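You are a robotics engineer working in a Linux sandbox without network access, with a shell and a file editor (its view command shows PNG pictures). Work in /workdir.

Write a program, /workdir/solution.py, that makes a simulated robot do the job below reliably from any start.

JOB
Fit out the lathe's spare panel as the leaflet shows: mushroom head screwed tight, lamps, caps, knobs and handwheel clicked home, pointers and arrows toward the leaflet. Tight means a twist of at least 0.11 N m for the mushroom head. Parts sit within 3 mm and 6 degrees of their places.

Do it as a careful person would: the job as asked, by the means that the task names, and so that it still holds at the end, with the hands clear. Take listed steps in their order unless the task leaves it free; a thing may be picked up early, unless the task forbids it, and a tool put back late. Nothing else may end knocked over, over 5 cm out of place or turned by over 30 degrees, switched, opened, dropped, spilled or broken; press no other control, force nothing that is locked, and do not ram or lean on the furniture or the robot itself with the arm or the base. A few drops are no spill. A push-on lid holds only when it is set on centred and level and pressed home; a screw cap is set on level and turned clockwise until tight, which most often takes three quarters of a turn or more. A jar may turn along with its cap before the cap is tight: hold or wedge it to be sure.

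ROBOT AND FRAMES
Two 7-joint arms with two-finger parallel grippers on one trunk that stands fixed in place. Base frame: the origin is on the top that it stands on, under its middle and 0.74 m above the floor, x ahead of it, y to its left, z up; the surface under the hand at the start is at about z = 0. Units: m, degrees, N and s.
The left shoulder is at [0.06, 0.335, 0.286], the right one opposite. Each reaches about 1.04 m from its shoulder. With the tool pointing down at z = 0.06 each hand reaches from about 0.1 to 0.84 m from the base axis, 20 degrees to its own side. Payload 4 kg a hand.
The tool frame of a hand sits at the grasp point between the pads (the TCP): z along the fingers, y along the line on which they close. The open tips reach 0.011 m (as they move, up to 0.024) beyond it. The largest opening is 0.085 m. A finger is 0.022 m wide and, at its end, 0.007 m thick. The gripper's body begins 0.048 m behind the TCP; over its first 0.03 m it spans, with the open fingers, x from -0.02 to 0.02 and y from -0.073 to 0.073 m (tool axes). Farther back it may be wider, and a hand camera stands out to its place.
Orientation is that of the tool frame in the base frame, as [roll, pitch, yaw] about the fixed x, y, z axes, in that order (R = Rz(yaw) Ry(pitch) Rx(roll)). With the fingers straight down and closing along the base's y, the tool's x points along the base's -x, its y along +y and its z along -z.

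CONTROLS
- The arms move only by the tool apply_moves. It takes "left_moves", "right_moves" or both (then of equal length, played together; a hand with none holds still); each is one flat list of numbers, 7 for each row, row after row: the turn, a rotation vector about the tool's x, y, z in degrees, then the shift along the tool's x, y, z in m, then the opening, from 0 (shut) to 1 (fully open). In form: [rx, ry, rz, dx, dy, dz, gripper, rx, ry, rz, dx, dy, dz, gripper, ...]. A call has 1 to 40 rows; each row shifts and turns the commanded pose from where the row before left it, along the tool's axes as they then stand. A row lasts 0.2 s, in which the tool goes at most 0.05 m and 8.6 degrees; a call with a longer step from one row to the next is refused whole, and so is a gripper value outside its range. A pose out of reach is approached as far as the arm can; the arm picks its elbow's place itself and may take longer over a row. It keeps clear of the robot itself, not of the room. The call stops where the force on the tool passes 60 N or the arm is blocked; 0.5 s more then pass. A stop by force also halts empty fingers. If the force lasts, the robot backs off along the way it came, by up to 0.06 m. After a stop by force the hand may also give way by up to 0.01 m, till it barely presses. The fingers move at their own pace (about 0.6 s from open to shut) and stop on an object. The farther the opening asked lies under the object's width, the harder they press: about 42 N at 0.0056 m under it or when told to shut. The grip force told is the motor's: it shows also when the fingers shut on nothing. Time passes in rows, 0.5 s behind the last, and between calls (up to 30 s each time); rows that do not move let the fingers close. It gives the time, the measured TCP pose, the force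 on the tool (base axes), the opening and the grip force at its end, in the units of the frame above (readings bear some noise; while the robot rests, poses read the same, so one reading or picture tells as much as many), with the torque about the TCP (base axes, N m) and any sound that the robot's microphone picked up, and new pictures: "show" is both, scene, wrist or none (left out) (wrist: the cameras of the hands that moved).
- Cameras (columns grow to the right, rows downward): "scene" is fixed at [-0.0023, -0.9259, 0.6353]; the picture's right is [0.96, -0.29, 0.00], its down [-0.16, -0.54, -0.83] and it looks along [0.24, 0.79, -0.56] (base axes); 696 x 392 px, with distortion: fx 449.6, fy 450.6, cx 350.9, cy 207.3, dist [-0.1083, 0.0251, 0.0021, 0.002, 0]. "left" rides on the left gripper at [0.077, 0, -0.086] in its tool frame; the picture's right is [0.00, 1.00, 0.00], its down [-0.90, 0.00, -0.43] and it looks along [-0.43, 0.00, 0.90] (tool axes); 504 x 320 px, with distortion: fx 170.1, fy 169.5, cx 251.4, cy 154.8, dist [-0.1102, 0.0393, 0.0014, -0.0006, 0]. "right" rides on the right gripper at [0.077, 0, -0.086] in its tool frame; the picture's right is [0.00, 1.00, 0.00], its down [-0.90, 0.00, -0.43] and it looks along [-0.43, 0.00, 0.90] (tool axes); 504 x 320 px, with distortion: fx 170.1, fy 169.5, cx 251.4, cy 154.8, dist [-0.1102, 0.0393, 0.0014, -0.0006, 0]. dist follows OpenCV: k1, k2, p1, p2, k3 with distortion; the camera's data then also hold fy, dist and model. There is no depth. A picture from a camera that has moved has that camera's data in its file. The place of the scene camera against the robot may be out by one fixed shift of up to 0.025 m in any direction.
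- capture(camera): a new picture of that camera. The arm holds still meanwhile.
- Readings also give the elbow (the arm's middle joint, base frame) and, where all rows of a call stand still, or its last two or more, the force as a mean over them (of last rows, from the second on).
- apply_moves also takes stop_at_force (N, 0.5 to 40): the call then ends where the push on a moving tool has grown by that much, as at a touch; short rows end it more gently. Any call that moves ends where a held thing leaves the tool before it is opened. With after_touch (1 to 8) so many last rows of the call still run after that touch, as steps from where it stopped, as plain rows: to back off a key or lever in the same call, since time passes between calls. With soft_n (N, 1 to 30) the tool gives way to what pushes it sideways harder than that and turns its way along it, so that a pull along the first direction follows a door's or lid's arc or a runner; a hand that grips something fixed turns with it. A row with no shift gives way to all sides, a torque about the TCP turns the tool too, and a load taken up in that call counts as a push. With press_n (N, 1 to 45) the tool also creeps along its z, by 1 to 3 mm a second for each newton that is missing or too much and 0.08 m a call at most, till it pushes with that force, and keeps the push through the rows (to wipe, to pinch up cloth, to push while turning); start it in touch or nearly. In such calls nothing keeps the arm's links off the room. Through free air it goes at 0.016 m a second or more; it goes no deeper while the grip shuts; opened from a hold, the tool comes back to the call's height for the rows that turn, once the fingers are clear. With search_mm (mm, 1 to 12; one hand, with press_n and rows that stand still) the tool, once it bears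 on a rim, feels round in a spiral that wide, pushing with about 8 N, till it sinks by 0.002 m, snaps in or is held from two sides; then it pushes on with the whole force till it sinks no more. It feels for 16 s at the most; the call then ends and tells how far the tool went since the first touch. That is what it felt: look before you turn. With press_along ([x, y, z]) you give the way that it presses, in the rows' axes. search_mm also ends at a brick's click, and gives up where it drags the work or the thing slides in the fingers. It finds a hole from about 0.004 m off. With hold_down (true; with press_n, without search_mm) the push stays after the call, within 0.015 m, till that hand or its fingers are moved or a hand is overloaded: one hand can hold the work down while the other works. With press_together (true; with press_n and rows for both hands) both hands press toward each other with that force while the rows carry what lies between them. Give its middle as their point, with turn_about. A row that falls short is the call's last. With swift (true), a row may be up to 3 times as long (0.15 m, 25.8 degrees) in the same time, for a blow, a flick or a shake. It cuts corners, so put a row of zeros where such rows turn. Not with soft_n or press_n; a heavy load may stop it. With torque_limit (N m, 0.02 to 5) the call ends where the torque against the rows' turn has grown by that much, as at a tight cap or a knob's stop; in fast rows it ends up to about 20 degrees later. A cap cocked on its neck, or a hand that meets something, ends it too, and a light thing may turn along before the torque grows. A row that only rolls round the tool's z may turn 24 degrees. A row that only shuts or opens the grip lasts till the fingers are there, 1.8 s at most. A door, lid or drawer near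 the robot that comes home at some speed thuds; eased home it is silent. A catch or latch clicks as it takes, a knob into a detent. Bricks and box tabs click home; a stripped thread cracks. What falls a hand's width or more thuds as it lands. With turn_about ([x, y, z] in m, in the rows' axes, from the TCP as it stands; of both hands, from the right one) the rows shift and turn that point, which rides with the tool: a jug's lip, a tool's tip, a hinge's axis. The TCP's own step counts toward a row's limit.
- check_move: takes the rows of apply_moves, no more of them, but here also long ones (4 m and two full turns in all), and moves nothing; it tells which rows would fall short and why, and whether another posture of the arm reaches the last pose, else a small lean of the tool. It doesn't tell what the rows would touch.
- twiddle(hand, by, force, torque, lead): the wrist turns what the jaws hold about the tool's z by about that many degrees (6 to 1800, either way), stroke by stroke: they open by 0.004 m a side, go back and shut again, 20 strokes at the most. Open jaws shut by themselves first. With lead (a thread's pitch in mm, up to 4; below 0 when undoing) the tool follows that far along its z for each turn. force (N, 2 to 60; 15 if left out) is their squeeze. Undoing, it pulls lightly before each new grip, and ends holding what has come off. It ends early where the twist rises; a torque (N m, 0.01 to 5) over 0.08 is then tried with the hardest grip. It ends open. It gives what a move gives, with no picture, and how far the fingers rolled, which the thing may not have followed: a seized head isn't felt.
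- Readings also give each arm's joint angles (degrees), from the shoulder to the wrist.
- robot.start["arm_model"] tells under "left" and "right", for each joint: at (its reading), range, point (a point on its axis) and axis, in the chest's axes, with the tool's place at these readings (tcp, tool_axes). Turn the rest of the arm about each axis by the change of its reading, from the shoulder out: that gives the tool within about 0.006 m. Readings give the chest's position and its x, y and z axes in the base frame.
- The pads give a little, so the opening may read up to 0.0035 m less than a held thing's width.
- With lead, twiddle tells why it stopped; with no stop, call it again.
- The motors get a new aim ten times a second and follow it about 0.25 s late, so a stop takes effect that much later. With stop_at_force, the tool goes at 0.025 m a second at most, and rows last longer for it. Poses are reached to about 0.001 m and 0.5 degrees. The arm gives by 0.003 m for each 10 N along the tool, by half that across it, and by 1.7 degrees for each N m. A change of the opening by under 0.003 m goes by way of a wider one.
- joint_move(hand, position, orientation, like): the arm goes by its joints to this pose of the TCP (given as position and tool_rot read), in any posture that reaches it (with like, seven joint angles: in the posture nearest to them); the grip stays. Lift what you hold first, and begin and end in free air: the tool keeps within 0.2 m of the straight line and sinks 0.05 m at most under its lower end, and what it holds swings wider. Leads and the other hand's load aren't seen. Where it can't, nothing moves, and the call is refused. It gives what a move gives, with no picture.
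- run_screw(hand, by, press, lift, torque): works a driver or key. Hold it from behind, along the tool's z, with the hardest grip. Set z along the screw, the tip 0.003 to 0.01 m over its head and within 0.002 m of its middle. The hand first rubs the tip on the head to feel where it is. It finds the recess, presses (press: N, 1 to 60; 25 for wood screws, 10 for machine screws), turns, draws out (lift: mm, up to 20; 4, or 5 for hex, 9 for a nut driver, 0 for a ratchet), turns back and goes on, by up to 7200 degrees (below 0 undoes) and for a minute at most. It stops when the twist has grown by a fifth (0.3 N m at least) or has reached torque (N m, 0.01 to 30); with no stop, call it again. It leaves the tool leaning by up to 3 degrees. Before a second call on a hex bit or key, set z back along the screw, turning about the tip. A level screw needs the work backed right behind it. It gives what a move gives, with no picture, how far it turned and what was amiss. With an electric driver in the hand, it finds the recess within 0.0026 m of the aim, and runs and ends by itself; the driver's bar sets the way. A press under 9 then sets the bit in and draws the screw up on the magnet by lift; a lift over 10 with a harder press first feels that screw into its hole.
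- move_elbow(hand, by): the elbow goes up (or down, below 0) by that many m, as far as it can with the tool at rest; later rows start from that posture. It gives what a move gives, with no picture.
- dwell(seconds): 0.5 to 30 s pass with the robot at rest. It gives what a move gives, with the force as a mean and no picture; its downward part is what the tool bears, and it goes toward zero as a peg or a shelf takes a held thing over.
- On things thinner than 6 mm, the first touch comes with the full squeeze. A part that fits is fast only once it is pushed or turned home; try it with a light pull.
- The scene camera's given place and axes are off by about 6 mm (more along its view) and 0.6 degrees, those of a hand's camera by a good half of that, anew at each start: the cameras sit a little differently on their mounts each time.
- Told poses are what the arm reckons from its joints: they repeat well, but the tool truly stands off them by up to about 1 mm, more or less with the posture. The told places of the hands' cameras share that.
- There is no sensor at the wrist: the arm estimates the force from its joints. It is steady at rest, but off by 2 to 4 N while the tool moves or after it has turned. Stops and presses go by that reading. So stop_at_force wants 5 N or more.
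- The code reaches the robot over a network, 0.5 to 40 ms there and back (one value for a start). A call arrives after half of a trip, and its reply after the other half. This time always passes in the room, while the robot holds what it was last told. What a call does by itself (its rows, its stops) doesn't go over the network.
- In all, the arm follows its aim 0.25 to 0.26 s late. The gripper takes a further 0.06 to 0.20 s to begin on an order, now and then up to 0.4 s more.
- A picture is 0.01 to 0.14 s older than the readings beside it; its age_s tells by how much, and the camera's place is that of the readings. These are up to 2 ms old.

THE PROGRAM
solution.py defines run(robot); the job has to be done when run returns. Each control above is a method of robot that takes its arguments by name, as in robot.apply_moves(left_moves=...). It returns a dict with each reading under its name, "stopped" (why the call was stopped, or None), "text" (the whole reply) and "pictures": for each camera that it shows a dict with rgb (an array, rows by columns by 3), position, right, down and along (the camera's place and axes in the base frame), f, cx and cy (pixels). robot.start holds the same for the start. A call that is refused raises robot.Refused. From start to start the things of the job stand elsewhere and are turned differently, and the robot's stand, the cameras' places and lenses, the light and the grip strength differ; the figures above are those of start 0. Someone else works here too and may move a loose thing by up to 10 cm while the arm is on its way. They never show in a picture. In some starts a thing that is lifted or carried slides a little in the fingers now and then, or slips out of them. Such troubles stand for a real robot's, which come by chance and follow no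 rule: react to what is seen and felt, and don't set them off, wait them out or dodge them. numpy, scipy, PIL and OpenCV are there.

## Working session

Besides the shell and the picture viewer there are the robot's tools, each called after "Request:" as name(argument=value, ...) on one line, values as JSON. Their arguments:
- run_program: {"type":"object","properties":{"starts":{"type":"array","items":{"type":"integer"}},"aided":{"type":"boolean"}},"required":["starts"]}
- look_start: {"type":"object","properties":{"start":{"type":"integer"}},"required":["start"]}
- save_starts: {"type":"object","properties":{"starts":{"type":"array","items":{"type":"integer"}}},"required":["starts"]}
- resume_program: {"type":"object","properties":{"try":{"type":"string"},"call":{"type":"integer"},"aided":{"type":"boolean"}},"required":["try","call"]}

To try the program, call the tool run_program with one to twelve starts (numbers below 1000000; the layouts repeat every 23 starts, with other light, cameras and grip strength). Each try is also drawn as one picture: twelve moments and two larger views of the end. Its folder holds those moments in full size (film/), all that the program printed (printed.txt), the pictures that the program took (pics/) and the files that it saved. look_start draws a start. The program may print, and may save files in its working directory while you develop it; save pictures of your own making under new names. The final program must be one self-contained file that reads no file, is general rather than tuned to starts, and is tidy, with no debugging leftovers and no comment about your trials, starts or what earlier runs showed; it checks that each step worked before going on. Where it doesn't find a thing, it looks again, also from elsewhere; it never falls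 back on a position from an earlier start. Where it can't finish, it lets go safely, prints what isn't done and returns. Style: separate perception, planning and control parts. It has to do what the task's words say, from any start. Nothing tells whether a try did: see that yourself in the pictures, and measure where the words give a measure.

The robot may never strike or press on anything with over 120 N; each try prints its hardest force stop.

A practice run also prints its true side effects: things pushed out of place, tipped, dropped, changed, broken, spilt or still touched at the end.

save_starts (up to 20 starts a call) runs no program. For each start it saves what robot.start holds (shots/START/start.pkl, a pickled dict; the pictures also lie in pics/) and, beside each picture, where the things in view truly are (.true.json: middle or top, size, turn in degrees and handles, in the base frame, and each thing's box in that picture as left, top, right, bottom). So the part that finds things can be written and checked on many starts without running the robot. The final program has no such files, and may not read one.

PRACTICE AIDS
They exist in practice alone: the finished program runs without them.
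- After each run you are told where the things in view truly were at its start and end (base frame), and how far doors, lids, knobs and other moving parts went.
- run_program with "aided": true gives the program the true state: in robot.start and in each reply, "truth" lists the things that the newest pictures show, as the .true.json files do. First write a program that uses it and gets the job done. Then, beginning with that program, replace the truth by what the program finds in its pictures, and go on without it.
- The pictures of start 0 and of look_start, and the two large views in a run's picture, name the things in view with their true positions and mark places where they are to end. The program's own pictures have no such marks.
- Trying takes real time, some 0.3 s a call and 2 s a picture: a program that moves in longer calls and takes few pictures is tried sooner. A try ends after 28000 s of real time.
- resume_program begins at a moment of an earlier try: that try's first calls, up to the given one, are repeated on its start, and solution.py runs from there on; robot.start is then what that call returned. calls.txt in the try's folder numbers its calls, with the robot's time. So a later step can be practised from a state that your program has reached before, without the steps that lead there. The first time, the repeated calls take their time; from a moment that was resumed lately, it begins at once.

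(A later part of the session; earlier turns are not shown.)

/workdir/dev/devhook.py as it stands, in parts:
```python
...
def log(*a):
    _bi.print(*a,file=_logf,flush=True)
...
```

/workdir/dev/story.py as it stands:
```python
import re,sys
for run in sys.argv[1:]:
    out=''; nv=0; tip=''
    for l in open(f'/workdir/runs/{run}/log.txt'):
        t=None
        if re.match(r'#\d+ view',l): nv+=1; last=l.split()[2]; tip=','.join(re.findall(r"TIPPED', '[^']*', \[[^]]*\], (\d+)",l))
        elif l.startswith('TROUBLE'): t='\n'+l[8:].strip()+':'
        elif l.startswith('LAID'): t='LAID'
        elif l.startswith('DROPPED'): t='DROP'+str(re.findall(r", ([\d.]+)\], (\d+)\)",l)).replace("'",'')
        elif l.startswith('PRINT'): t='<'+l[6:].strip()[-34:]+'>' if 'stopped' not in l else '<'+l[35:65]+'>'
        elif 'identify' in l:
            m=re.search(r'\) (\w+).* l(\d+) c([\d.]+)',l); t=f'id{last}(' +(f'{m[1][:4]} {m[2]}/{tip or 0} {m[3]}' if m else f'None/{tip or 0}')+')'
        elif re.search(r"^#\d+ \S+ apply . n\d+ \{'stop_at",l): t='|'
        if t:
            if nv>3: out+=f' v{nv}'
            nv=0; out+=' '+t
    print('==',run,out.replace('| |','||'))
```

Request:
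run_program(starts=[100,101,102,103,104,105,106,107,108,109,110,111], aided=true)

```text
start 100: the program ran to its end; ended at 1093 s after 493 calls; force stops 0; side effects: none; picture: runs/016_start100/film.png
truly, at the start (base frame, m): stop collar middle [0.539, 0.279, 0.005], turned -88.0 degrees; scale ring middle [0.305, -0.228, 0.005], turned 113.0 degrees; mushroom head middle [0.399, 0.192, 0.014], turned 163.0 degrees; pilot lamp middle [0.104, 0.04, 0.011], turned 91.0 degrees; button cap middle [0.313, 0.244, 0.015], turned 110.0 degrees; pilot lamp middle [0.158, -0.013, 0.011], turned -134.0 degrees; button cap middle [0.326, 0.349, 0.015], turned 133.0 degrees; mode knob middle [0.157, -0.277, 0.013], turned -177.0 degrees; feed knob middle [0.287, -0.323, 0.013], turned -37.0 degrees; jog key cap middle [0.21, -0.254, 0.008], turned 87.0 degrees; reset key cap middle [0.213, -0.372, 0.008], turned -127.0 degrees; handwheel middle [0.372, -0.42, 0.015], turned 172.0 degrees; leaflet middle [0.557, -0.007, 0.133], turned -87.0 degrees; notebook middle [0.62, 0.5, 0.007], turned -96.0 degrees
truly, at the end (base frame, m): stop collar middle [0.329, 0.108, 0.05], turned 128.0 degrees; scale ring middle [0.275, -0.104, 0.05], turned 123.0 degrees; mushroom head middle [0.329, 0.108, 0.073], turned 144.0 degrees; button cap middle [0.25, 0.112, 0.062], turned 109.0 degrees; button cap middle [0.25, 0.056, 0.062], turned 123.0 degrees; mode knob middle [0.331, 0.032, 0.062], turned -88.0 degrees; feed knob middle [0.331, -0.036, 0.062], turned -90.0 degrees; jog key cap middle [0.25, 0.004, 0.056], turned -90.0 degrees; reset key cap middle [0.25, -0.042, 0.056], turned -90.0 degrees; handwheel middle [0.275, -0.105, 0.072],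 turned -90.0 degrees
The panel is fitted out.

start 101: the program ran to its end; ended at 1030 s after 460 calls; force stops 0; side effects: none; picture: runs/016_start101/film.png
truly, at the start (base frame, m): stop collar middle [0.329, 0.335, 0.005], turned 46.0 degrees; scale ring middle [0.385, -0.343, 0.005], turned -141.0 degrees; mushroom head middle [0.174, 0.39, 0.014], turned 80.0 degrees; pilot lamp middle [0.316, 0.447, 0.011], turned -13.0 degrees; button cap middle [0.087, 0.2, 0.015], turned 159.0 degrees; pilot lamp middle [0.287, 0.41, 0.011], turned 31.0 degrees; button cap middle [0.36, 0.256, 0.015], turned -6.0 degrees; mode knob middle [0.124, -0.185, 0.013], turned 115.0 degrees; feed knob middle [0.138, -0.123, 0.013], turned -164.0 degrees; jog key cap middle [0.234, -0.172, 0.008], turned -34.0 degrees; reset key cap middle [0.17, -0.058, 0.008], turned -97.0 degrees; handwheel middle [0.223, -0.288, 0.015], turned 20.0 degrees; leaflet middle [0.51, -0.047, 0.133], turned -88.0 degrees; notebook middle [0.62, 0.5, 0.007], turned -96.0 degrees
truly, at the end (base frame, m): stop collar middle [0.329, 0.108, 0.05], turned 36.0 degrees; scale ring middle [0.275, -0.105, 0.05], turned -91.0 degrees; mushroom head middle [0.329, 0.108, 0.073], turned 171.0 degrees; button cap middle [0.25, 0.112, 0.062], turned -120.0 degrees; button cap middle [0.25, 0.056, 0.062], turned -5.0 degrees; mode knob middle [0.331, 0.032, 0.062], turned -90.0 degrees; feed knob middle [0.331, -0.036, 0.062], turned -90.0 degrees; jog key cap middle [0.25, 0.004, 0.056], turned -89.0 degrees; reset key cap middle [0.25, -0.042, 0.056], turned -90.0 degrees; handwheel middle [0.275, -0.105, 0.072], turned -91.0 degrees
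The panel is fitted out.

start 102: the program ran to its end; ended at 862 s after 389 calls; force stops 0; side effects: none; picture: runs/016_start102/film.png
truly, at the start (base frame, m): stop collar middle [0.375, 0.127, 0.005], turned 58.0 degrees; scale ring middle [0.518, -0.369, 0.005], turned 144.0 degrees; mushroom head middle [0.504, 0.265, 0.014], turned 126.0 degrees; button cap middle [0.427, -0.102, 0.015], turned -103.0 degrees; pilot lamp middle [0.423, 0.052, 0.011], turned -34.0 degrees; button cap middle [0.172, -0.039, 0.015], turned 82.0 degrees; mode knob middle [0.078, -0.246, 0.013], turned -95.0 degrees; feed knob middle [0.162, -0.118, 0.013], turned -178.0 degrees; jog key cap middle [0.086, -0.191, 0.008], turned -87.0 degrees; reset key cap middle [0.223, -0.301, 0.008], turned 162.0 degrees; handwheel middle [0.265, -0.372, 0.015], turned -5.0 degrees; leaflet middle [0.583, -0.059, 0.133], turned -84.0 degrees
truly, at the end (base frame, m): stop collar middle [0.329, 0.008, 0.05], turned 38.0 degrees; scale ring middle [0.275, -0.205, 0.05], turned 175.0 degrees; mushroom head middle [0.329, 0.008, 0.073], turned 89.0 degrees; button cap middle [0.25, 0.012, 0.062], turned -72.0 degrees; button cap middle [0.25, -0.044, 0.062], turned 71.0 degrees; mode knob middle [0.331, -0.068, 0.062], turned -89.0 degrees; feed knob middle [0.331, -0.136, 0.062], turned -90.0 degrees; jog key cap middle [0.25, -0.096, 0.056], turned -90.0 degrees; reset key cap middle [0.25, -0.142, 0.056], turned -90.0 degrees; handwheel middle [0.275, -0.205, 0.072], turned -90.0 degrees
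The panel is fitted out.

start 103: the program ran to its end; ended at 819 s after 377 calls; force stops 0; side effects: none; picture: runs/016_start103/film.png
truly, at the start (base frame, m): stop collar middle [0.375, 0.408, 0.005], turned 4.0 degrees; scale ring middle [0.352, -0.27, 0.005], turned -33.0 degrees; mushroom head middle [0.395, 0.281, 0.014], turned 29.0 degrees; pilot lamp middle [0.204, 0.272, 0.011], turned 41.0 degrees; button cap middle [0.192, 0.028, 0.015], turned -135.0 degrees; pilot lamp middle [0.161, 0.286, 0.011], turned -158.0 degrees; button cap middle [0.152, 0.178, 0.015], turned 158.0 degrees; mode knob middle [0.226, -0.225, 0.013], turned 86.0 degrees; feed knob middle [0.399, -0.436, 0.013], turned -90.0 degrees; jog key cap middle [0.229, -0.276, 0.008], turned -151.0 degrees; reset key cap middle [0.136, -0.205, 0.008], turned -66.0 degrees; handwheel middle [0.267, -0.343, 0.015], turned -93.0 degrees; leaflet middle [0.568, -0.056, 0.133], turned -93.0 degrees; notebook middle [0.62, 0.5, 0.007], turned -96.0 degrees
truly, at the end (base frame, m): stop collar middle [0.329, 0.108, 0.05], turned -46.0 degrees; scale ring middle [0.274, -0.105, 0.05], turned -33.0 degrees; mushroom head middle [0.329, 0.108, 0.073], turned 0.0 degrees; button cap middle [0.25, 0.112, 0.062], turned -64.0 degrees; button cap middle [0.25, 0.056, 0.062], turned 138.0 degrees; mode knob middle [0.331, 0.032, 0.062], turned -90.0 degrees; feed knob middle [0.331, -0.036, 0.062], turned -90.0 degrees; jog key cap middle [0.25, 0.004, 0.056], turned -90.0 degrees; reset key cap middle [0.25, -0.042, 0.056], turned -90.0 degrees; handwheel middle [0.275, -0.105, 0.072], turned -90.0 degrees
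The panel is fitted out.

start 104: the program ran to its end; ended at 944 s after 428 calls; force stops 0; side effects: none; picture: runs/016_start104/film.png
truly, at the start (base frame, m): stop collar middle [0.335, 0.346, 0.005], turned 159.0 degrees; scale ring middle [0.126, -0.228, 0.005], turned 151.0 degrees; mushroom head middle [0.071, 0.236, 0.014], turned 45.0 degrees; pilot lamp middle [0.103, 0.094, 0.011], turned -101.0 degrees; button cap middle [0.139, 0.178, 0.015], turned 171.0 degrees; pilot lamp middle [0.411, 0.367, 0.011], turned 58.0 degrees; button cap middle [0.226, 0.192, 0.015], turned -121.0 degrees; mode knob middle [0.373, -0.189, 0.013], turned -20.0 degrees; feed knob middle [0.291, -0.31, 0.013], turned -112.0 degrees; jog key cap middle [0.226, -0.257, 0.008], turned 78.0 degrees; reset key cap middle [0.151, 0.105, 0.008], turned -15.0 degrees; handwheel middle [0.118, -0.103, 0.015], turned 43.0 degrees; notebook middle [0.62, 0.5, 0.007], turned -96.0 degrees; leaflet middle [0.544, 0.103, 0.133], turned -83.0 degrees
truly, at the end (base frame, m): stop collar middle [0.329, 0.108, 0.05], turned 160.0 degrees; scale ring middle [0.275, -0.104, 0.05], turned 106.0 degrees; mushroom head middle [0.329, 0.108, 0.073], turned 138.0 degrees; button cap middle [0.25, 0.112, 0.062], turned 171.0 degrees; button cap middle [0.25, 0.056, 0.062], turned -131.0 degrees; mode knob middle [0.331, 0.032, 0.062], turned -90.0 degrees; feed knob middle [0.331, -0.036, 0.062], turned -90.0 degrees; jog key cap middle [0.25, 0.004, 0.056], turned -89.0 degrees; reset key cap middle [0.25, -0.042, 0.056], turned -89.0 degrees; handwheel middle [0.275, -0.105, 0.072], turned -91.0 degrees
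The panel is fitted out.

start 105: the program ran to its end; ended at 961 s after 425 calls; force stops 0; side effects: none; picture: runs/016_start105/film.png
truly, at the start (base frame, m): stop collar middle [0.469, 0.044, 0.005], turned 155.0 degrees; scale ring middle [0.131, -0.199, 0.005], turned -151.0 degrees; mushroom head middle [0.093, 0.05, 0.014], turned 123.0 degrees; pilot lamp middle [0.199, -0.077, 0.011], turned -127.0 degrees; button cap middle [0.373, 0.097, 0.015], turned -74.0 degrees; pilot lamp middle [0.388, 0.009, 0.011], turned -129.0 degrees; button cap middle [0.126, 0.18, 0.015], turned 87.0 degrees; mode knob middle [0.203, -0.482, 0.013], turned -125.0 degrees; feed knob middle [0.141, -0.367, 0.013], turned 154.0 degrees; jog key cap middle [0.239, -0.614, 0.008], turned 138.0 degrees; reset key cap middle [0.397, -0.325, 0.008], turned 13.0 degrees; handwheel middle [0.361, -0.423, 0.015], turned -80.0 degrees; leaflet middle [0.557, -0.264, 0.133], turned -88.0 degrees
truly, at the end (base frame, m): stop collar middle [0.329, -0.092, 0.05], turned 162.0 degrees; scale ring middle [0.275, -0.305, 0.05], turned -161.0 degrees; mushroom head middle [0.329, -0.092, 0.073], turned 64.0 degrees; button cap middle [0.25, -0.088, 0.062], turned -104.0 degrees; button cap middle [0.25, -0.144, 0.062], turned 67.0 degrees; mode knob middle [0.331, -0.168, 0.062], turned -90.0 degrees; feed knob middle [0.331, -0.236, 0.062], turned -89.0 degrees; jog key cap middle [0.25, -0.196, 0.056], turned -90.0 degrees; reset key cap middle [0.25, -0.242, 0.056], turned -90.0 degrees; handwheel middle [0.275, -0.305, 0.072], turned -89.0 degrees
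The panel is fitted out.

start 106: the program ran to its end; ended at 984 s after 432 calls; force stops 0; side effects: none; picture: runs/016_start106/film.png
truly, at the start (base frame, m): stop collar middle [0.218, 0.297, 0.005], turned -63.0 degrees; scale ring middle [0.003, -0.216, 0.005], turned 166.0 degrees; mushroom head middle [0.255, 0.113, 0.014], turned 38.0 degrees; pilot lamp middle [0.109, 0.044, 0.011], turned 59.0 degrees; button cap middle [0.231, 0.214, 0.015], turned -78.0 degrees; pilot lamp middle [0.117, 0.078, 0.011], turned 153.0 degrees; button cap middle [0.081, -0.105, 0.015], turned 75.0 degrees; mode knob middle [0.354, -0.495, 0.013], turned -57.0 degrees; feed knob middle [0.104, -0.476, 0.013], turned -94.0 degrees; jog key cap middle [0.452, -0.402, 0.008], turned -53.0 degrees; reset key cap middle [0.235, -0.369, 0.008], turned 136.0 degrees; handwheel middle [0.024, -0.427, 0.015], turned -21.0 degrees; leaflet middle [0.488, -0.048, 0.133], turned -85.0 degrees
truly, at the end (base frame, m): stop collar middle [0.279, -0.042, 0.05], turned -93.0 degrees; scale ring middle [0.225, -0.256, 0.05], turned 167.0 degrees; mushroom head middle [0.279, -0.042, 0.073], turned 31.0 degrees; button cap middle [0.2, -0.038, 0.062], turned -77.0 degrees; button cap middle [0.2, -0.094, 0.062], turned 95.0 degrees; mode knob middle [0.281, -0.118, 0.062], turned -90.0 degrees; feed knob middle [0.281, -0.186, 0.062], turned -90.0 degrees; jog key cap middle [0.2, -0.146, 0.056], turned -90.0 degrees; reset key cap middle [0.2, -0.192, 0.056], turned -89.0 degrees; handwheel middle [0.225, -0.255, 0.072], turned -88.0 degrees
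The panel is fitted out.

start 107: the program ran to its end; ended at 855 s after 392 calls; force stops 0; side effects: none; picture: runs/016_start107/film.png
truly, at the start (base frame, m): stop collar middle [0.467, 0.298, 0.005], turned 118.0 degrees; scale ring middle [0.119, -0.077, 0.005], turned 59.0 degrees; mushroom head middle [0.226, 0.187, 0.014], turned 21.0 degrees; button cap middle [0.12, 0.055, 0.015], turned -22.0 degrees; pilot lamp middle [0.189, 0.399, 0.011], turned 175.0 degrees; button cap middle [0.312, 0.312, 0.015], turned -35.0 degrees; mode knob middle [0.247, -0.305, 0.013], turned -117.0 degrees; feed knob middle [0.106, -0.175, 0.013], turned 14.0 degrees; jog key cap middle [0.295, -0.227, 0.008], turned -60.0 degrees; reset key cap middle [0.414, -0.234, 0.008], turned 162.0 degrees; handwheel middle [0.415, -0.353, 0.015], turned 81.0 degrees; leaflet middle [0.577, -0.046, 0.133], turned -84.0 degrees; notebook middle [0.62, 0.5, 0.007], turned -96.0 degrees
truly, at the end (base frame, m): stop collar middle [0.329, 0.108, 0.05], turned 87.0 degrees; scale ring middle [0.275, -0.105, 0.05], turned 79.0 degrees; mushroom head middle [0.329, 0.108, 0.073], turned 12.0 degrees; button cap middle [0.25, 0.112, 0.062], turned -33.0 degrees; button cap middle [0.25, 0.056, 0.062], turned -45.0 degrees; mode knob middle [0.331, 0.032, 0.062], turned -90.0 degrees; feed knob middle [0.331, -0.036, 0.062], turned -90.0 degrees; jog key cap middle [0.25, 0.004, 0.056], turned -90.0 degrees; reset key cap middle [0.25, -0.042, 0.056], turned -90.0 degrees; handwheel middle [0.275, -0.105, 0.072], turned -90.0 degrees
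The panel is fitted out.

start 108: the program ran to its end; ended at 1500 s after 710 calls; force stops 0; side effects: none; picture: runs/016_start108/film.png
truly, at the start (base frame, m): stop collar middle [0.852, -0.177, 0.005], turned -162.0 degrees; scale ring middle [0.35, -0.082, 0.005], turned -97.0 degrees; mushroom head middle [0.847, -0.007, 0.014], turned 38.0 degrees; pilot lamp middle [0.71, 0.263, 0.011], turned 161.0 degrees; button cap middle [0.735, 0.164, 0.015], turned 143.0 degrees; pilot lamp middle [0.598, 0.163, 0.011], turned 144.0 degrees; button cap middle [0.654, 0.105, 0.015], turned -108.0 degrees; mode knob middle [0.392, 0.134, 0.013], turned -166.0 degrees; feed knob middle [0.52, 0.191, 0.013], turned -4.0 degrees; jog key cap middle [0.35, 0.067, 0.008], turned -144.0 degrees; reset key cap middle [0.541, 0.117, 0.008], turned 113.0 degrees; handwheel middle [0.173, -0.054, 0.015], turned 60.0 degrees; leaflet middle [0.565, -0.285, 0.133], turned 167.0 degrees
truly, at the end (base frame, m): stop collar middle [0.658, -0.028, 0.05], turned -142.0 degrees; scale ring middle [0.445, 0.025, 0.05], turned -97.0 degrees; mushroom head middle [0.88, -0.066, 0.014], turned 39.0 degrees; button cap middle [0.662, 0.05, 0.062], turned 133.0 degrees; button cap middle [0.606, 0.05, 0.062], turned -48.0 degrees; mode knob middle [0.582, -0.031, 0.062], turned -180.0 degrees; feed knob middle [0.514, -0.031, 0.062], turned -180.0 degrees; jog key cap middle [0.554, 0.05, 0.056], turned -180.0 degrees; reset key cap middle [0.508, 0.05, 0.056], turned 180.0 degrees; handwheel middle [0.445, 0.025, 0.072], turned -180.0 degrees; leaflet middle [0.565, -0.285, 0.133], turned 167.0 degrees
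Not done: mushroom head

start 109: the program ran to its end; ended at 902 s after 397 calls; force stops 0; side effects: none; picture: runs/016_start109/film.png
truly, at the start (base frame, m): stop collar middle [0.067, 0.141, 0.005], turned -12.0 degrees; scale ring middle [0.157, -0.324, 0.005], turned 86.0 degrees; mushroom head middle [0.115, 0.224, 0.014], turned 75.0 degrees; pilot lamp middle [0.348, 0.164, 0.011], turned -50.0 degrees; button cap middle [0.134, -0.039, 0.015], turned -96.0 degrees; pilot lamp middle [0.257, 0.39, 0.011], turned 95.0 degrees; button cap middle [0.292, 0.224, 0.015], turned -145.0 degrees; mode knob middle [0.512, -0.249, 0.013], turned 29.0 degrees; feed knob middle [0.091, -0.181, 0.013], turned 121.0 degrees; jog key cap middle [0.203, -0.23, 0.008], turned 145.0 degrees; reset key cap middle [0.183, 0.017, 0.008], turned 109.0 degrees; handwheel middle [0.376, -0.325, 0.015], turned 86.0 degrees; leaflet middle [0.57, 0.077, 0.133], turned -82.0 degrees; notebook middle [0.62, 0.5, 0.007], turned -96.0 degrees
truly, at the end (base frame, m): stop collar middle [0.329, 0.108, 0.05], turned -42.0 degrees; scale ring middle [0.275, -0.104, 0.05], turned 17.0 degrees; mushroom head middle [0.329, 0.108, 0.073], turned 127.0 degrees; button cap middle [0.25, 0.112, 0.062], turned -135.0 degrees; button cap middle [0.25, 0.056, 0.062], turned -155.0 degrees; mode knob middle [0.331, 0.032, 0.062], turned -90.0 degrees; feed knob middle [0.331, -0.036, 0.062], turned -90.0 degrees; jog key cap middle [0.25, 0.004, 0.056], turned -90.0 degrees; reset key cap middle [0.25, -0.042, 0.056], turned -91.0 degrees; handwheel middle [0.275, -0.105, 0.072], turned -90.0 degrees
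The panel is fitted out.

start 110: the program ran to its end; ended at 1344 s after 598 calls; force stops 0; side effects: none; picture: runs/016_start110/film.png
truly, at the start (base frame, m): stop collar middle [0.305, 0.231, 0.005], turned -68.0 degrees; scale ring middle [0.474, -0.288, 0.005], turned 27.0 degrees; mushroom head middle [-0.012, 0.182, 0.014], turned 53.0 degrees; pilot lamp middle [0.233, 0.21, 0.011], turned -24.0 degrees; button cap middle [0.062, 0.191, 0.015], turned -162.0 degrees; button cap middle [0.279, 0.364, 0.015], turned -100.0 degrees; mode knob middle [0.318, 0.052, 0.013], turned 13.0 degrees; feed knob middle [0.324, -0.091, 0.013], turned 49.0 degrees; jog key cap middle [0.244, -0.389, 0.008], turned -87.0 degrees; reset key cap middle [0.16, -0.238, 0.008], turned 19.0 degrees; handwheel middle [0.161, -0.349, 0.015], turned 11.0 degrees; leaflet middle [0.476, -0.003, 0.133], turned -94.0 degrees; notebook middle [0.52, 0.5, 0.007], turned -96.0 degrees
truly, at the end (base frame, m): stop collar middle [0.229, 0.108, 0.05], turned -67.0 degrees; scale ring middle [0.175, -0.105, 0.05], turned 138.0 degrees; mushroom head middle [0.229, 0.108, 0.073], turned 4.0 degrees; button cap middle [0.15, 0.112, 0.062], turned -172.0 degrees; button cap middle [0.15, 0.056, 0.062], turned -91.0 degrees; mode knob middle [0.231, 0.032, 0.062], turned -89.0 degrees; feed knob middle [0.231, -0.036, 0.062], turned -90.0 degrees; jog key cap middle [0.15, 0.004, 0.056], turned -90.0 degrees; reset key cap middle [0.15, -0.042, 0.056], turned -89.0 degrees; handwheel middle [0.175, -0.105, 0.072], turned -91.0 degrees
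The panel is fitted out.

start 111: the program ran to its end; ended at 862 s after 414 calls; force stops 0; side effects: none; picture: runs/016_start111/film.png
truly, at the start (base frame, m): stop collar middle [0.12, 0.202, 0.005], turned 29.0 degrees; scale ring middle [0.284, -0.638, 0.005], turned 171.0 degrees; mushroom head middle [0.449, 0.18, 0.014], turned -147.0 degrees; pilot lamp middle [0.35, 0.225, 0.011], turned -114.0 degrees; button cap middle [0.173, -0.243, 0.015], turned 151.0 degrees; pilot lamp middle [0.184, -0.051, 0.011], turned -104.0 degrees; button cap middle [0.324, 0.03, 0.015], turned 29.0 degrees; mode knob middle [0.157, -0.399, 0.013], turned -35.0 degrees; feed knob middle [0.421, -0.506, 0.013], turned -7.0 degrees; jog key cap middle [0.141, -0.317, 0.008], turned -57.0 degrees; reset key cap middle [0.112, -0.264, 0.008], turned 131.0 degrees; handwheel middle [0.349, -0.425, 0.015], turned -128.0 degrees; leaflet middle [0.555, -0.132, 0.133], turned -104.0 degrees; notebook middle [0.62, 0.3, 0.007], turned -96.0 degrees
truly, at the end (base frame, m): stop collar middle [0.33, -0.092, 0.05], turned 19.0 degrees; scale ring middle [0.275, -0.305, 0.05], turned -129.0 degrees; mushroom head middle [0.329, -0.092, 0.073], turned -155.0 degrees; button cap middle [0.25, -0.088, 0.062], turned 151.0 degrees; button cap middle [0.25, -0.144, 0.062], turned 9.0 degrees; mode knob middle [0.331, -0.168, 0.062], turned -90.0 degrees; feed knob middle [0.331, -0.236, 0.062], turned -90.0 degrees; jog key cap middle [0.25, -0.196, 0.056], turned -89.0 degrees; reset key cap middle [0.25, -0.242, 0.056], turned -90.0 degrees; handwheel middle [0.275, -0.305, 0.072], turned -90.0 degrees
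The panel is fitted out.
```

```bash
cd /workdir; cat > dev/sb.sh <<'EOF'
#!/bin/bash
for r in /workdir/runs/$1_*; do echo -n "${r##*start}: "; grep -h PRINT $r/log.txt | grep -v "fitted out" | sed 's/PRINT //; s/Setback: //; s/stopped in row [0-9]* ([a-z]* hand): //; s/; the commanded.*//' | cut -c1-50 | uniq -c | sed 's/^ *1 //; s/^ *//' | tr '\n' ';'; echo " views $(grep -c ' view ' $r/log.txt) minseat $(grep SEATED $r/log.txt | awk '{print $(NF-1),$NF,$2$3}' | sort -n | head -1)"; done
EOF
chmod +x dev/sb.sh; dev/sb.sh 016; grep -n "=====.*mushroom\|identify.*mush\|PRINT" runs/016_start108/log.txt | cut -c1-170 | head -24
```

```text
100: the held thing left the tool; views 99 minseat 0.51 79 STARTlamp
101: the held thing left the tool; views 84 minseat 0.58 110 STARTcap
102:  views 72 minseat 0.53 85 HOLDlamp
103:  views 68 minseat 0.62 109 STARTcap
104: the held thing left the tool;the fingers do not have the stop collar; views 72 minseat 0.55 114 STARTcap
105:  views 75 minseat 0.58 111 STARTcap
106:  views 73 minseat 0.47 76 HOLDlamp
107:  views 73 minseat 0.49 78 HOLDlamp
108: the fingers do not have the mushroom head;2 No mushroom head is to be found.;Not done: mushroom head; views 155 minseat 0.51 81 HOLDlamp
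109:  views 70 minseat 0.54 76 STARTlamp
110:  views 102 minseat 0.62 193 JOGkey
111: the fingers met something beside the pilot lamp; views 80 minseat 0.61 110 STARTcap
152:   plan (1.2s) ===== mushroom head [847.  -8.   0.   0.   0.  -0.] ('right', 40, 30, 0, 7, 0.0, 'seat')
158:   plan (1.1s) ===== mushroom head [845.  -9.   0.   0.   0.   0.] ('left', 40, 30, 0, 7, 0.0, 'seat')
164:PRINT Setback: the fingers do not have the mushroom head
169:   plan (1.5s) ===== mushroom head [879. -68.   0.   0.   0.  -0.] ('right', 40, 30, 0, 7, 0.0, 'seat')
175:   plan (1.3s) ===== mushroom head [880. -66.   0.   0.   0.   0.] ('right', 40, 30, 0, 7, 0.0, 'seat')
324:PRINT No mushroom head is to be found.
596:   plan (2.1s) ===== mushroom head [880. -67.   0.   0.   0.   0.] ('right', 40, 30, 0, 7, 0.0, 'seat')
603:   plan (1.3s) ===== mushroom head [880. -66.   0.   0.   0.  -0.] ('right', 40, 30, 0, 7, 0.0, 'seat')
757:PRINT No mushroom head is to be found.
764:PRINT Not done: mushroom head
```

View /workdir/runs/016_start108/film.png

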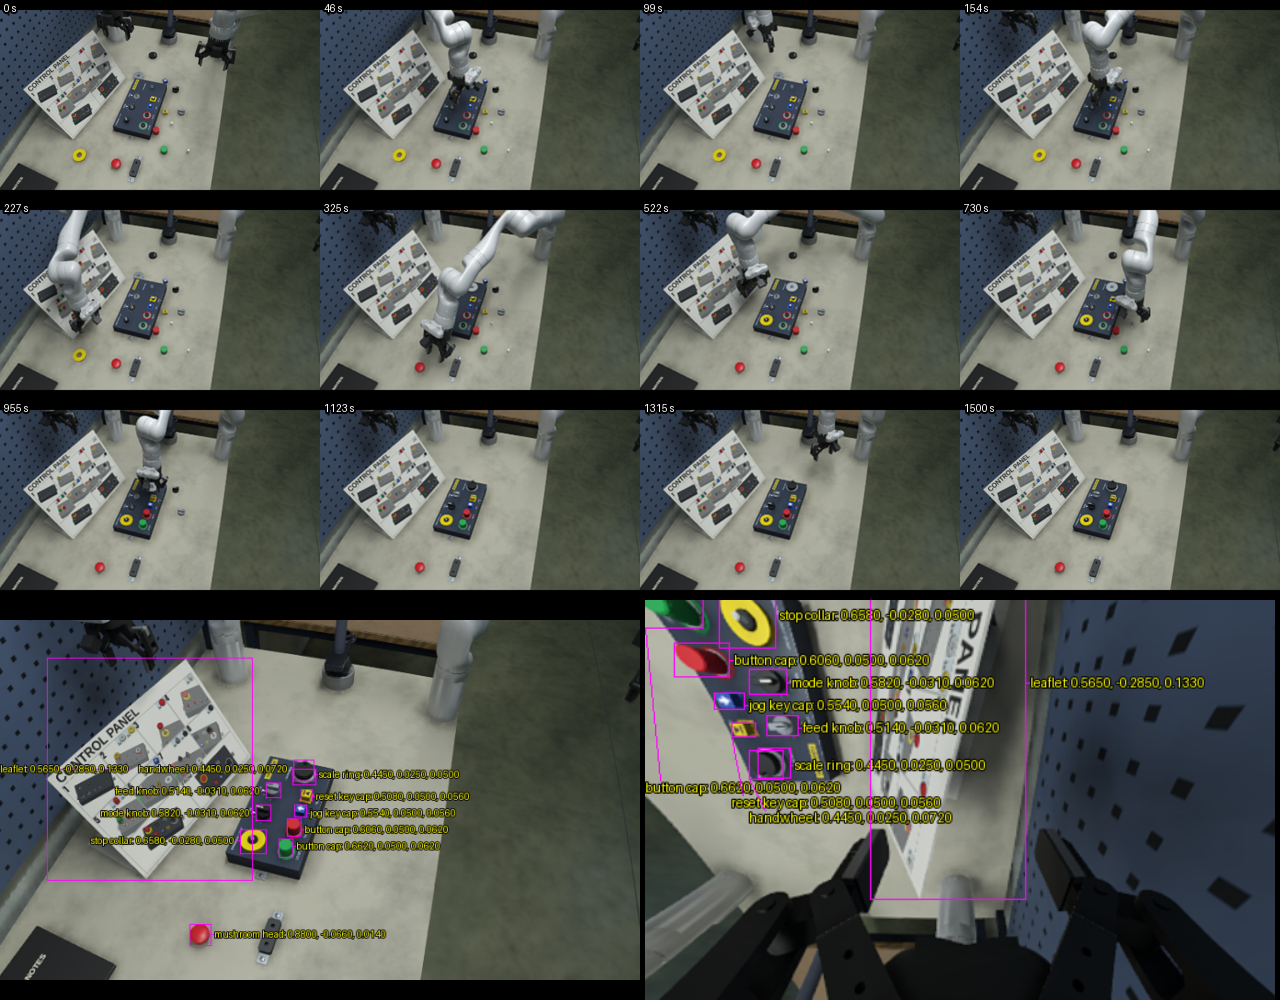

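```bash
cd /workdir && sed -n '165,182p' runs/016_start108/log.txt | cut -c1-210; python3 dev/story.py 016_start100 016_start101 016_start104 016_start110 016_start111 | cut -c1-700
```

```text
#155 332.7 apply l n3  [834.9  -4.4  34.6] [-179.8, -30.1, -20.2] F [0.03, 2.13, -0.71] Mz -0.17 w 54.9 [20, 72, -15, 41, 23, 39, -15]  
#156 334.8 apply l n8  [835.   -4.1  89.3] [-179.8, -30.1, -20.2] F [-0.39, 1.56, 0.27] Mz -0.13 w 54.9 [19, 68, -17, 39, 24, 45, -14]  
#157 view 31 left  
   find_parts (1.5s) ['mushroom head [879. -68.  14.] h-0 l0 c2.00 d0.20', 'feed knob [859.  66.  13.] h127 l0 c1.41 d0.21', 'pilot lamp [887.  67.  11.] h0 l0 c1.37 d0.21'] gone []
   plan (1.5s) ===== mushroom head [879. -68.   0.   0.   0.  -0.] ('right', 40, 30, 0, 7, 0.0, 'seat')
#159 346.7 apply l n40  [271.5 688.8 339.3] [179.9, -0.2, 60.0] F [0.1, 0.9, 1.1] Mz -0.03 w 54.2 [-59, 14, 1, 84, 0, 82, 0]  
#160 348.0 apply l n4  [272.  689.1 339. ] [180.0, -0.2, 59.9] F [0.65, -0.33, 0.65] Mz -0.03 w 54.2 [-59, 14, 1, 84, 0, 82, 0]  
#162 353.6 apply r n24  [ 682.2 -110.4  148.8] [-179.9, -0.1, -70.2] F [0.54, -0.41, -1.07] Mz 0.03 w 85.3 [23, 56, 10, 45, -8, 79, -86]  
#163 view 32 right  
   find_parts (2.3s) ['mushroom head [880. -66.  14.] h0 l0 c1.95 d0.30', 'lamp rack [841.  69.   8.] h-0 l0 c1.80 d0.36'] gone []
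   plan (1.3s) ===== mushroom head [880. -66.   0.   0.   0.   0.] ('right', 40, 30, 0, 7, 0.0, 'seat')
#165 359.7 apply r n8  [ 681.  -110.   150.3] [-179.9, -0.1, -70.2] F [0.16, -0.35, -0.23] Mz -0.05 w 85.3 [23, 56, 10, 45, -8, 79, -86]  
#166 view 33 right  
   find_parts (1.5s) ['mushroom head [880. -67.  14.] h0 l0 c1.98 d0.30'] gone []
#168 367.8 apply r n30  [ 681.3 -109.5  150. ] [179.9, 0.0, 109.9] F [0.54, 1.26, -0.5] Mz 0.07 w 85.3 [12, 58, -24, 44, 20, 80, 82]  
#169 view 34 right  
   find_parts (2.1s) ['lamp rack [842.  69.   8.] h-0 l0 c2.11 d0.31'] gone []
#171 376.1 apply r n28  [ 481.  -336.2  339.9] [-179.8, 0.0, 0.3] F [-0.67, -0.83, 0.29] Mz -0.11 w 85.3 [-5, 15, -6, 83, 1, 82, 0]  
== 016_start100  v24 || || || v6 id41(pilo 0/90 1.86) id42(pilo 0/90 1.96) || id47(pilo 90/90 1.71) id48(pilo 90/90 1.62) || id53(None/0) id54(None/0) id55(None/0) id58(pilo 0/0 1.92) id59(pilo 0/0 1.88) || || || || || || || | <ight hand): the held thing lef> id94(hand 0/0 1.87) id95(hand 0/0 1.90) || <The panel is fitted out.>
== 016_start101  v14 || || || v8 || || || || | <ft hand): the held thing left > id54(jog 90/90 2.02) id55(jog 90/90 1.86) || id60(jog 0/0 2.07) id61(jog 0/0 2.08) || || v5 || || || <The panel is fitted out.>
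== 016_start104  v15 | <eft hand): the held thing left> | <ingers do not have the stop collar> id19(stop 0/0 1.93) id20(stop 0/0 1.90) || || || v4 || || || || || || || || || <The panel is fitted out.>
== 016_start110  v35 || v18 || || v5 || || || || || || || || id98(hand 0/0 2.10) || <The panel is fitted out.>
== 016_start111  v13 || || || v4 | <et something beside the pilot lamp> id29(pilo 0/0 1.38) id30(pilo 0/0 1.61) || v7 id39(pilo 0/0 1.87) id40(pilo 0/0 1.92) || || || || || id62(rese 0/0 2.31) id63(rese 0/0 2.34) || || || || <The panel is fitted out.>
```

```bash
cd /workdir && n=$(grep -n "left the tool" runs/016_start104/log.txt | head -1 | cut -d: -f1); sed -n "$((n-2)),$((n+14))p" runs/016_start104/log.txt | sed 's/ F \[[^]]*\] Mz [^ ]*//; s/\[[-0-9, ]*\] *\(STOP.\{70\}\)\?.*$/\1/' | cut -c1-200; echo; n=$(grep -n "met something" runs/016_start111/log.txt | head -1 | cut -d: -f1); sed -n "$((n-8)),$((n+5))p" runs/016_start111/log.txt | cut -c1-190
```

```text
   fit_panel (0.0s) [0. 0. 0. 0. 0. 0.]
#73 158.4 apply l n8  [334.8 345.6  76.4] [-179.8, -0.2, -0.1] w 56.0 
#75 161.5 apply l n16  [329.4 107.7 121.5] [-179.9, 0.1, -40.0] w 0.0 STOP stopped in row 13 (left hand): the held thing left the tool; the comm
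PRINT Setback: stopped in row 13 (left hand): the held thing left the tool; the commanded pose is now the measured one
#76 163.2 apply l n3  [329.5 107.7 121.4] [-179.9, 0.1, -39.9] w 70.0 
#77 165.3 apply l n8  [328.7 107.  176.7] [-179.9, 0.1, -40.0] w 70.0 
#78 view 16 left  
   find_parts (1.7s) ['stop collar [359. 200.   5.] h0 l0 c1.93 d0.29'] gone 
   plan (0.2s) ===== stop collar [329. 108.  45.   0.   0. -40.] ('left', 56, 0, 0, 7, 0.0, 'seat')
#79 168.3 apply l n3  [328.8 107.1 176.6] [-179.9, 0.1, -39.9] w 70.0 
#81 170.9 apply l n10  [329.7 108.6 121.7] [-179.9, 0.1, -39.9] w 70.0 
#82 172.4 apply l n5  [330.  108.2 101.7] [-179.9, 0.1, -39.9] w 70.0 
#83 175.1 apply l n11 {'stop_at_force': 7} [329.6 108.3  66.7] [-179.9, 0.1, -39.9] w 70.0 
#84 176.6 apply l n3  [329.9 107.3  69.6] [180.0, -0.1, -40.0] w 22.0 
PRINT Setback: the fingers do not have the stop collar
#85 179.0 apply l n3  [330.  107.3  69.6] [180.0, -0.1, -40.0] w 70.0 
#86 181.1 apply l n8  [329.8 108.3 121.6] [180.0, -0.1, -40.0] w 70.0 

#143 370.6 apply r n15  [178.8 -56.   75.2] [179.8, 0.0, 40.0] F [-1.37, 0.44, -0.65] Mz -0.06 w 85.3 [55, 25, -15, 132, 16, 25, -43]  
#144 view 26 right  
   find_parts (0.3s) ['pilot lamp [184. -52.  11.] h0 l0 c1.93 d0.17'] gone []
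   plan (0.1s) ===== START lamp [184. -52.   0.   0.   0.   0.] ('right', 12, 0, 0, 7, 0.0, 'seat')
#145 372.8 apply r n3  [179.  -56.4  75.3] [179.8, -0.1, 40.1] F [-1.82, 0.63, -0.81] Mz -0.1 w 25.5 [55, 25, -15, 132, 16, 25, -43]  
#147 376.0 apply r n13  [183.5 -51.9  90. ] [179.9, 0.1, 79.8] F [-0.44, -1.16, 1.4] Mz -0.14 w 25.5 [44, 25, -28, 129, 23, 31, -10]  
#148 377.5 apply r n5  [183.6 -51.8  69.6] [179.9, 0.1, 79.8] F [0.06, 0.51, 2.06] Mz 0.01 w 25.5 [47, 28, -25, 130, 26, 26, -13]  
#149 379.8 apply r n11 {'stop_at_force': 7} [182.9 -51.8  42.2] [179.9, 0.1, 79.8] F [-1.9, -0.3, -2.0] Mz 0.04 w 25.5 [51, 32, -20, 132, 30, 21, -17] STOP stopped in row 9 (right hand): the
PRINT Setback: the fingers met something beside the pilot lamp
#150 380.9 apply r n3  [183.  -51.7  42.6] [179.9, 0.2, 79.8] F [-3.18, -0.58, -1.65] Mz 0.0 w 25.2 [51, 32, -20, 132, 30, 21, -17]  
#151 383.1 apply r n8  [183.3 -51.9  97.7] [179.8, 0.0, 80.3] F [0.16, 0.25, -2.72] Mz -0.2 w 25.5 [43, 24, -29, 129, 22, 32, -9]  
#152 view 27 right  
   find_parts (2.2s) ['pilot lamp [183. -49.  11.] h-0 l0 c1.42 d0.20'] gone []
   plan (0.1s) ===== START lamp [350. 225.   0.   0.   0.   0.] ('right', 12, 0, 0, 7, 0.0, 'seat')
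```

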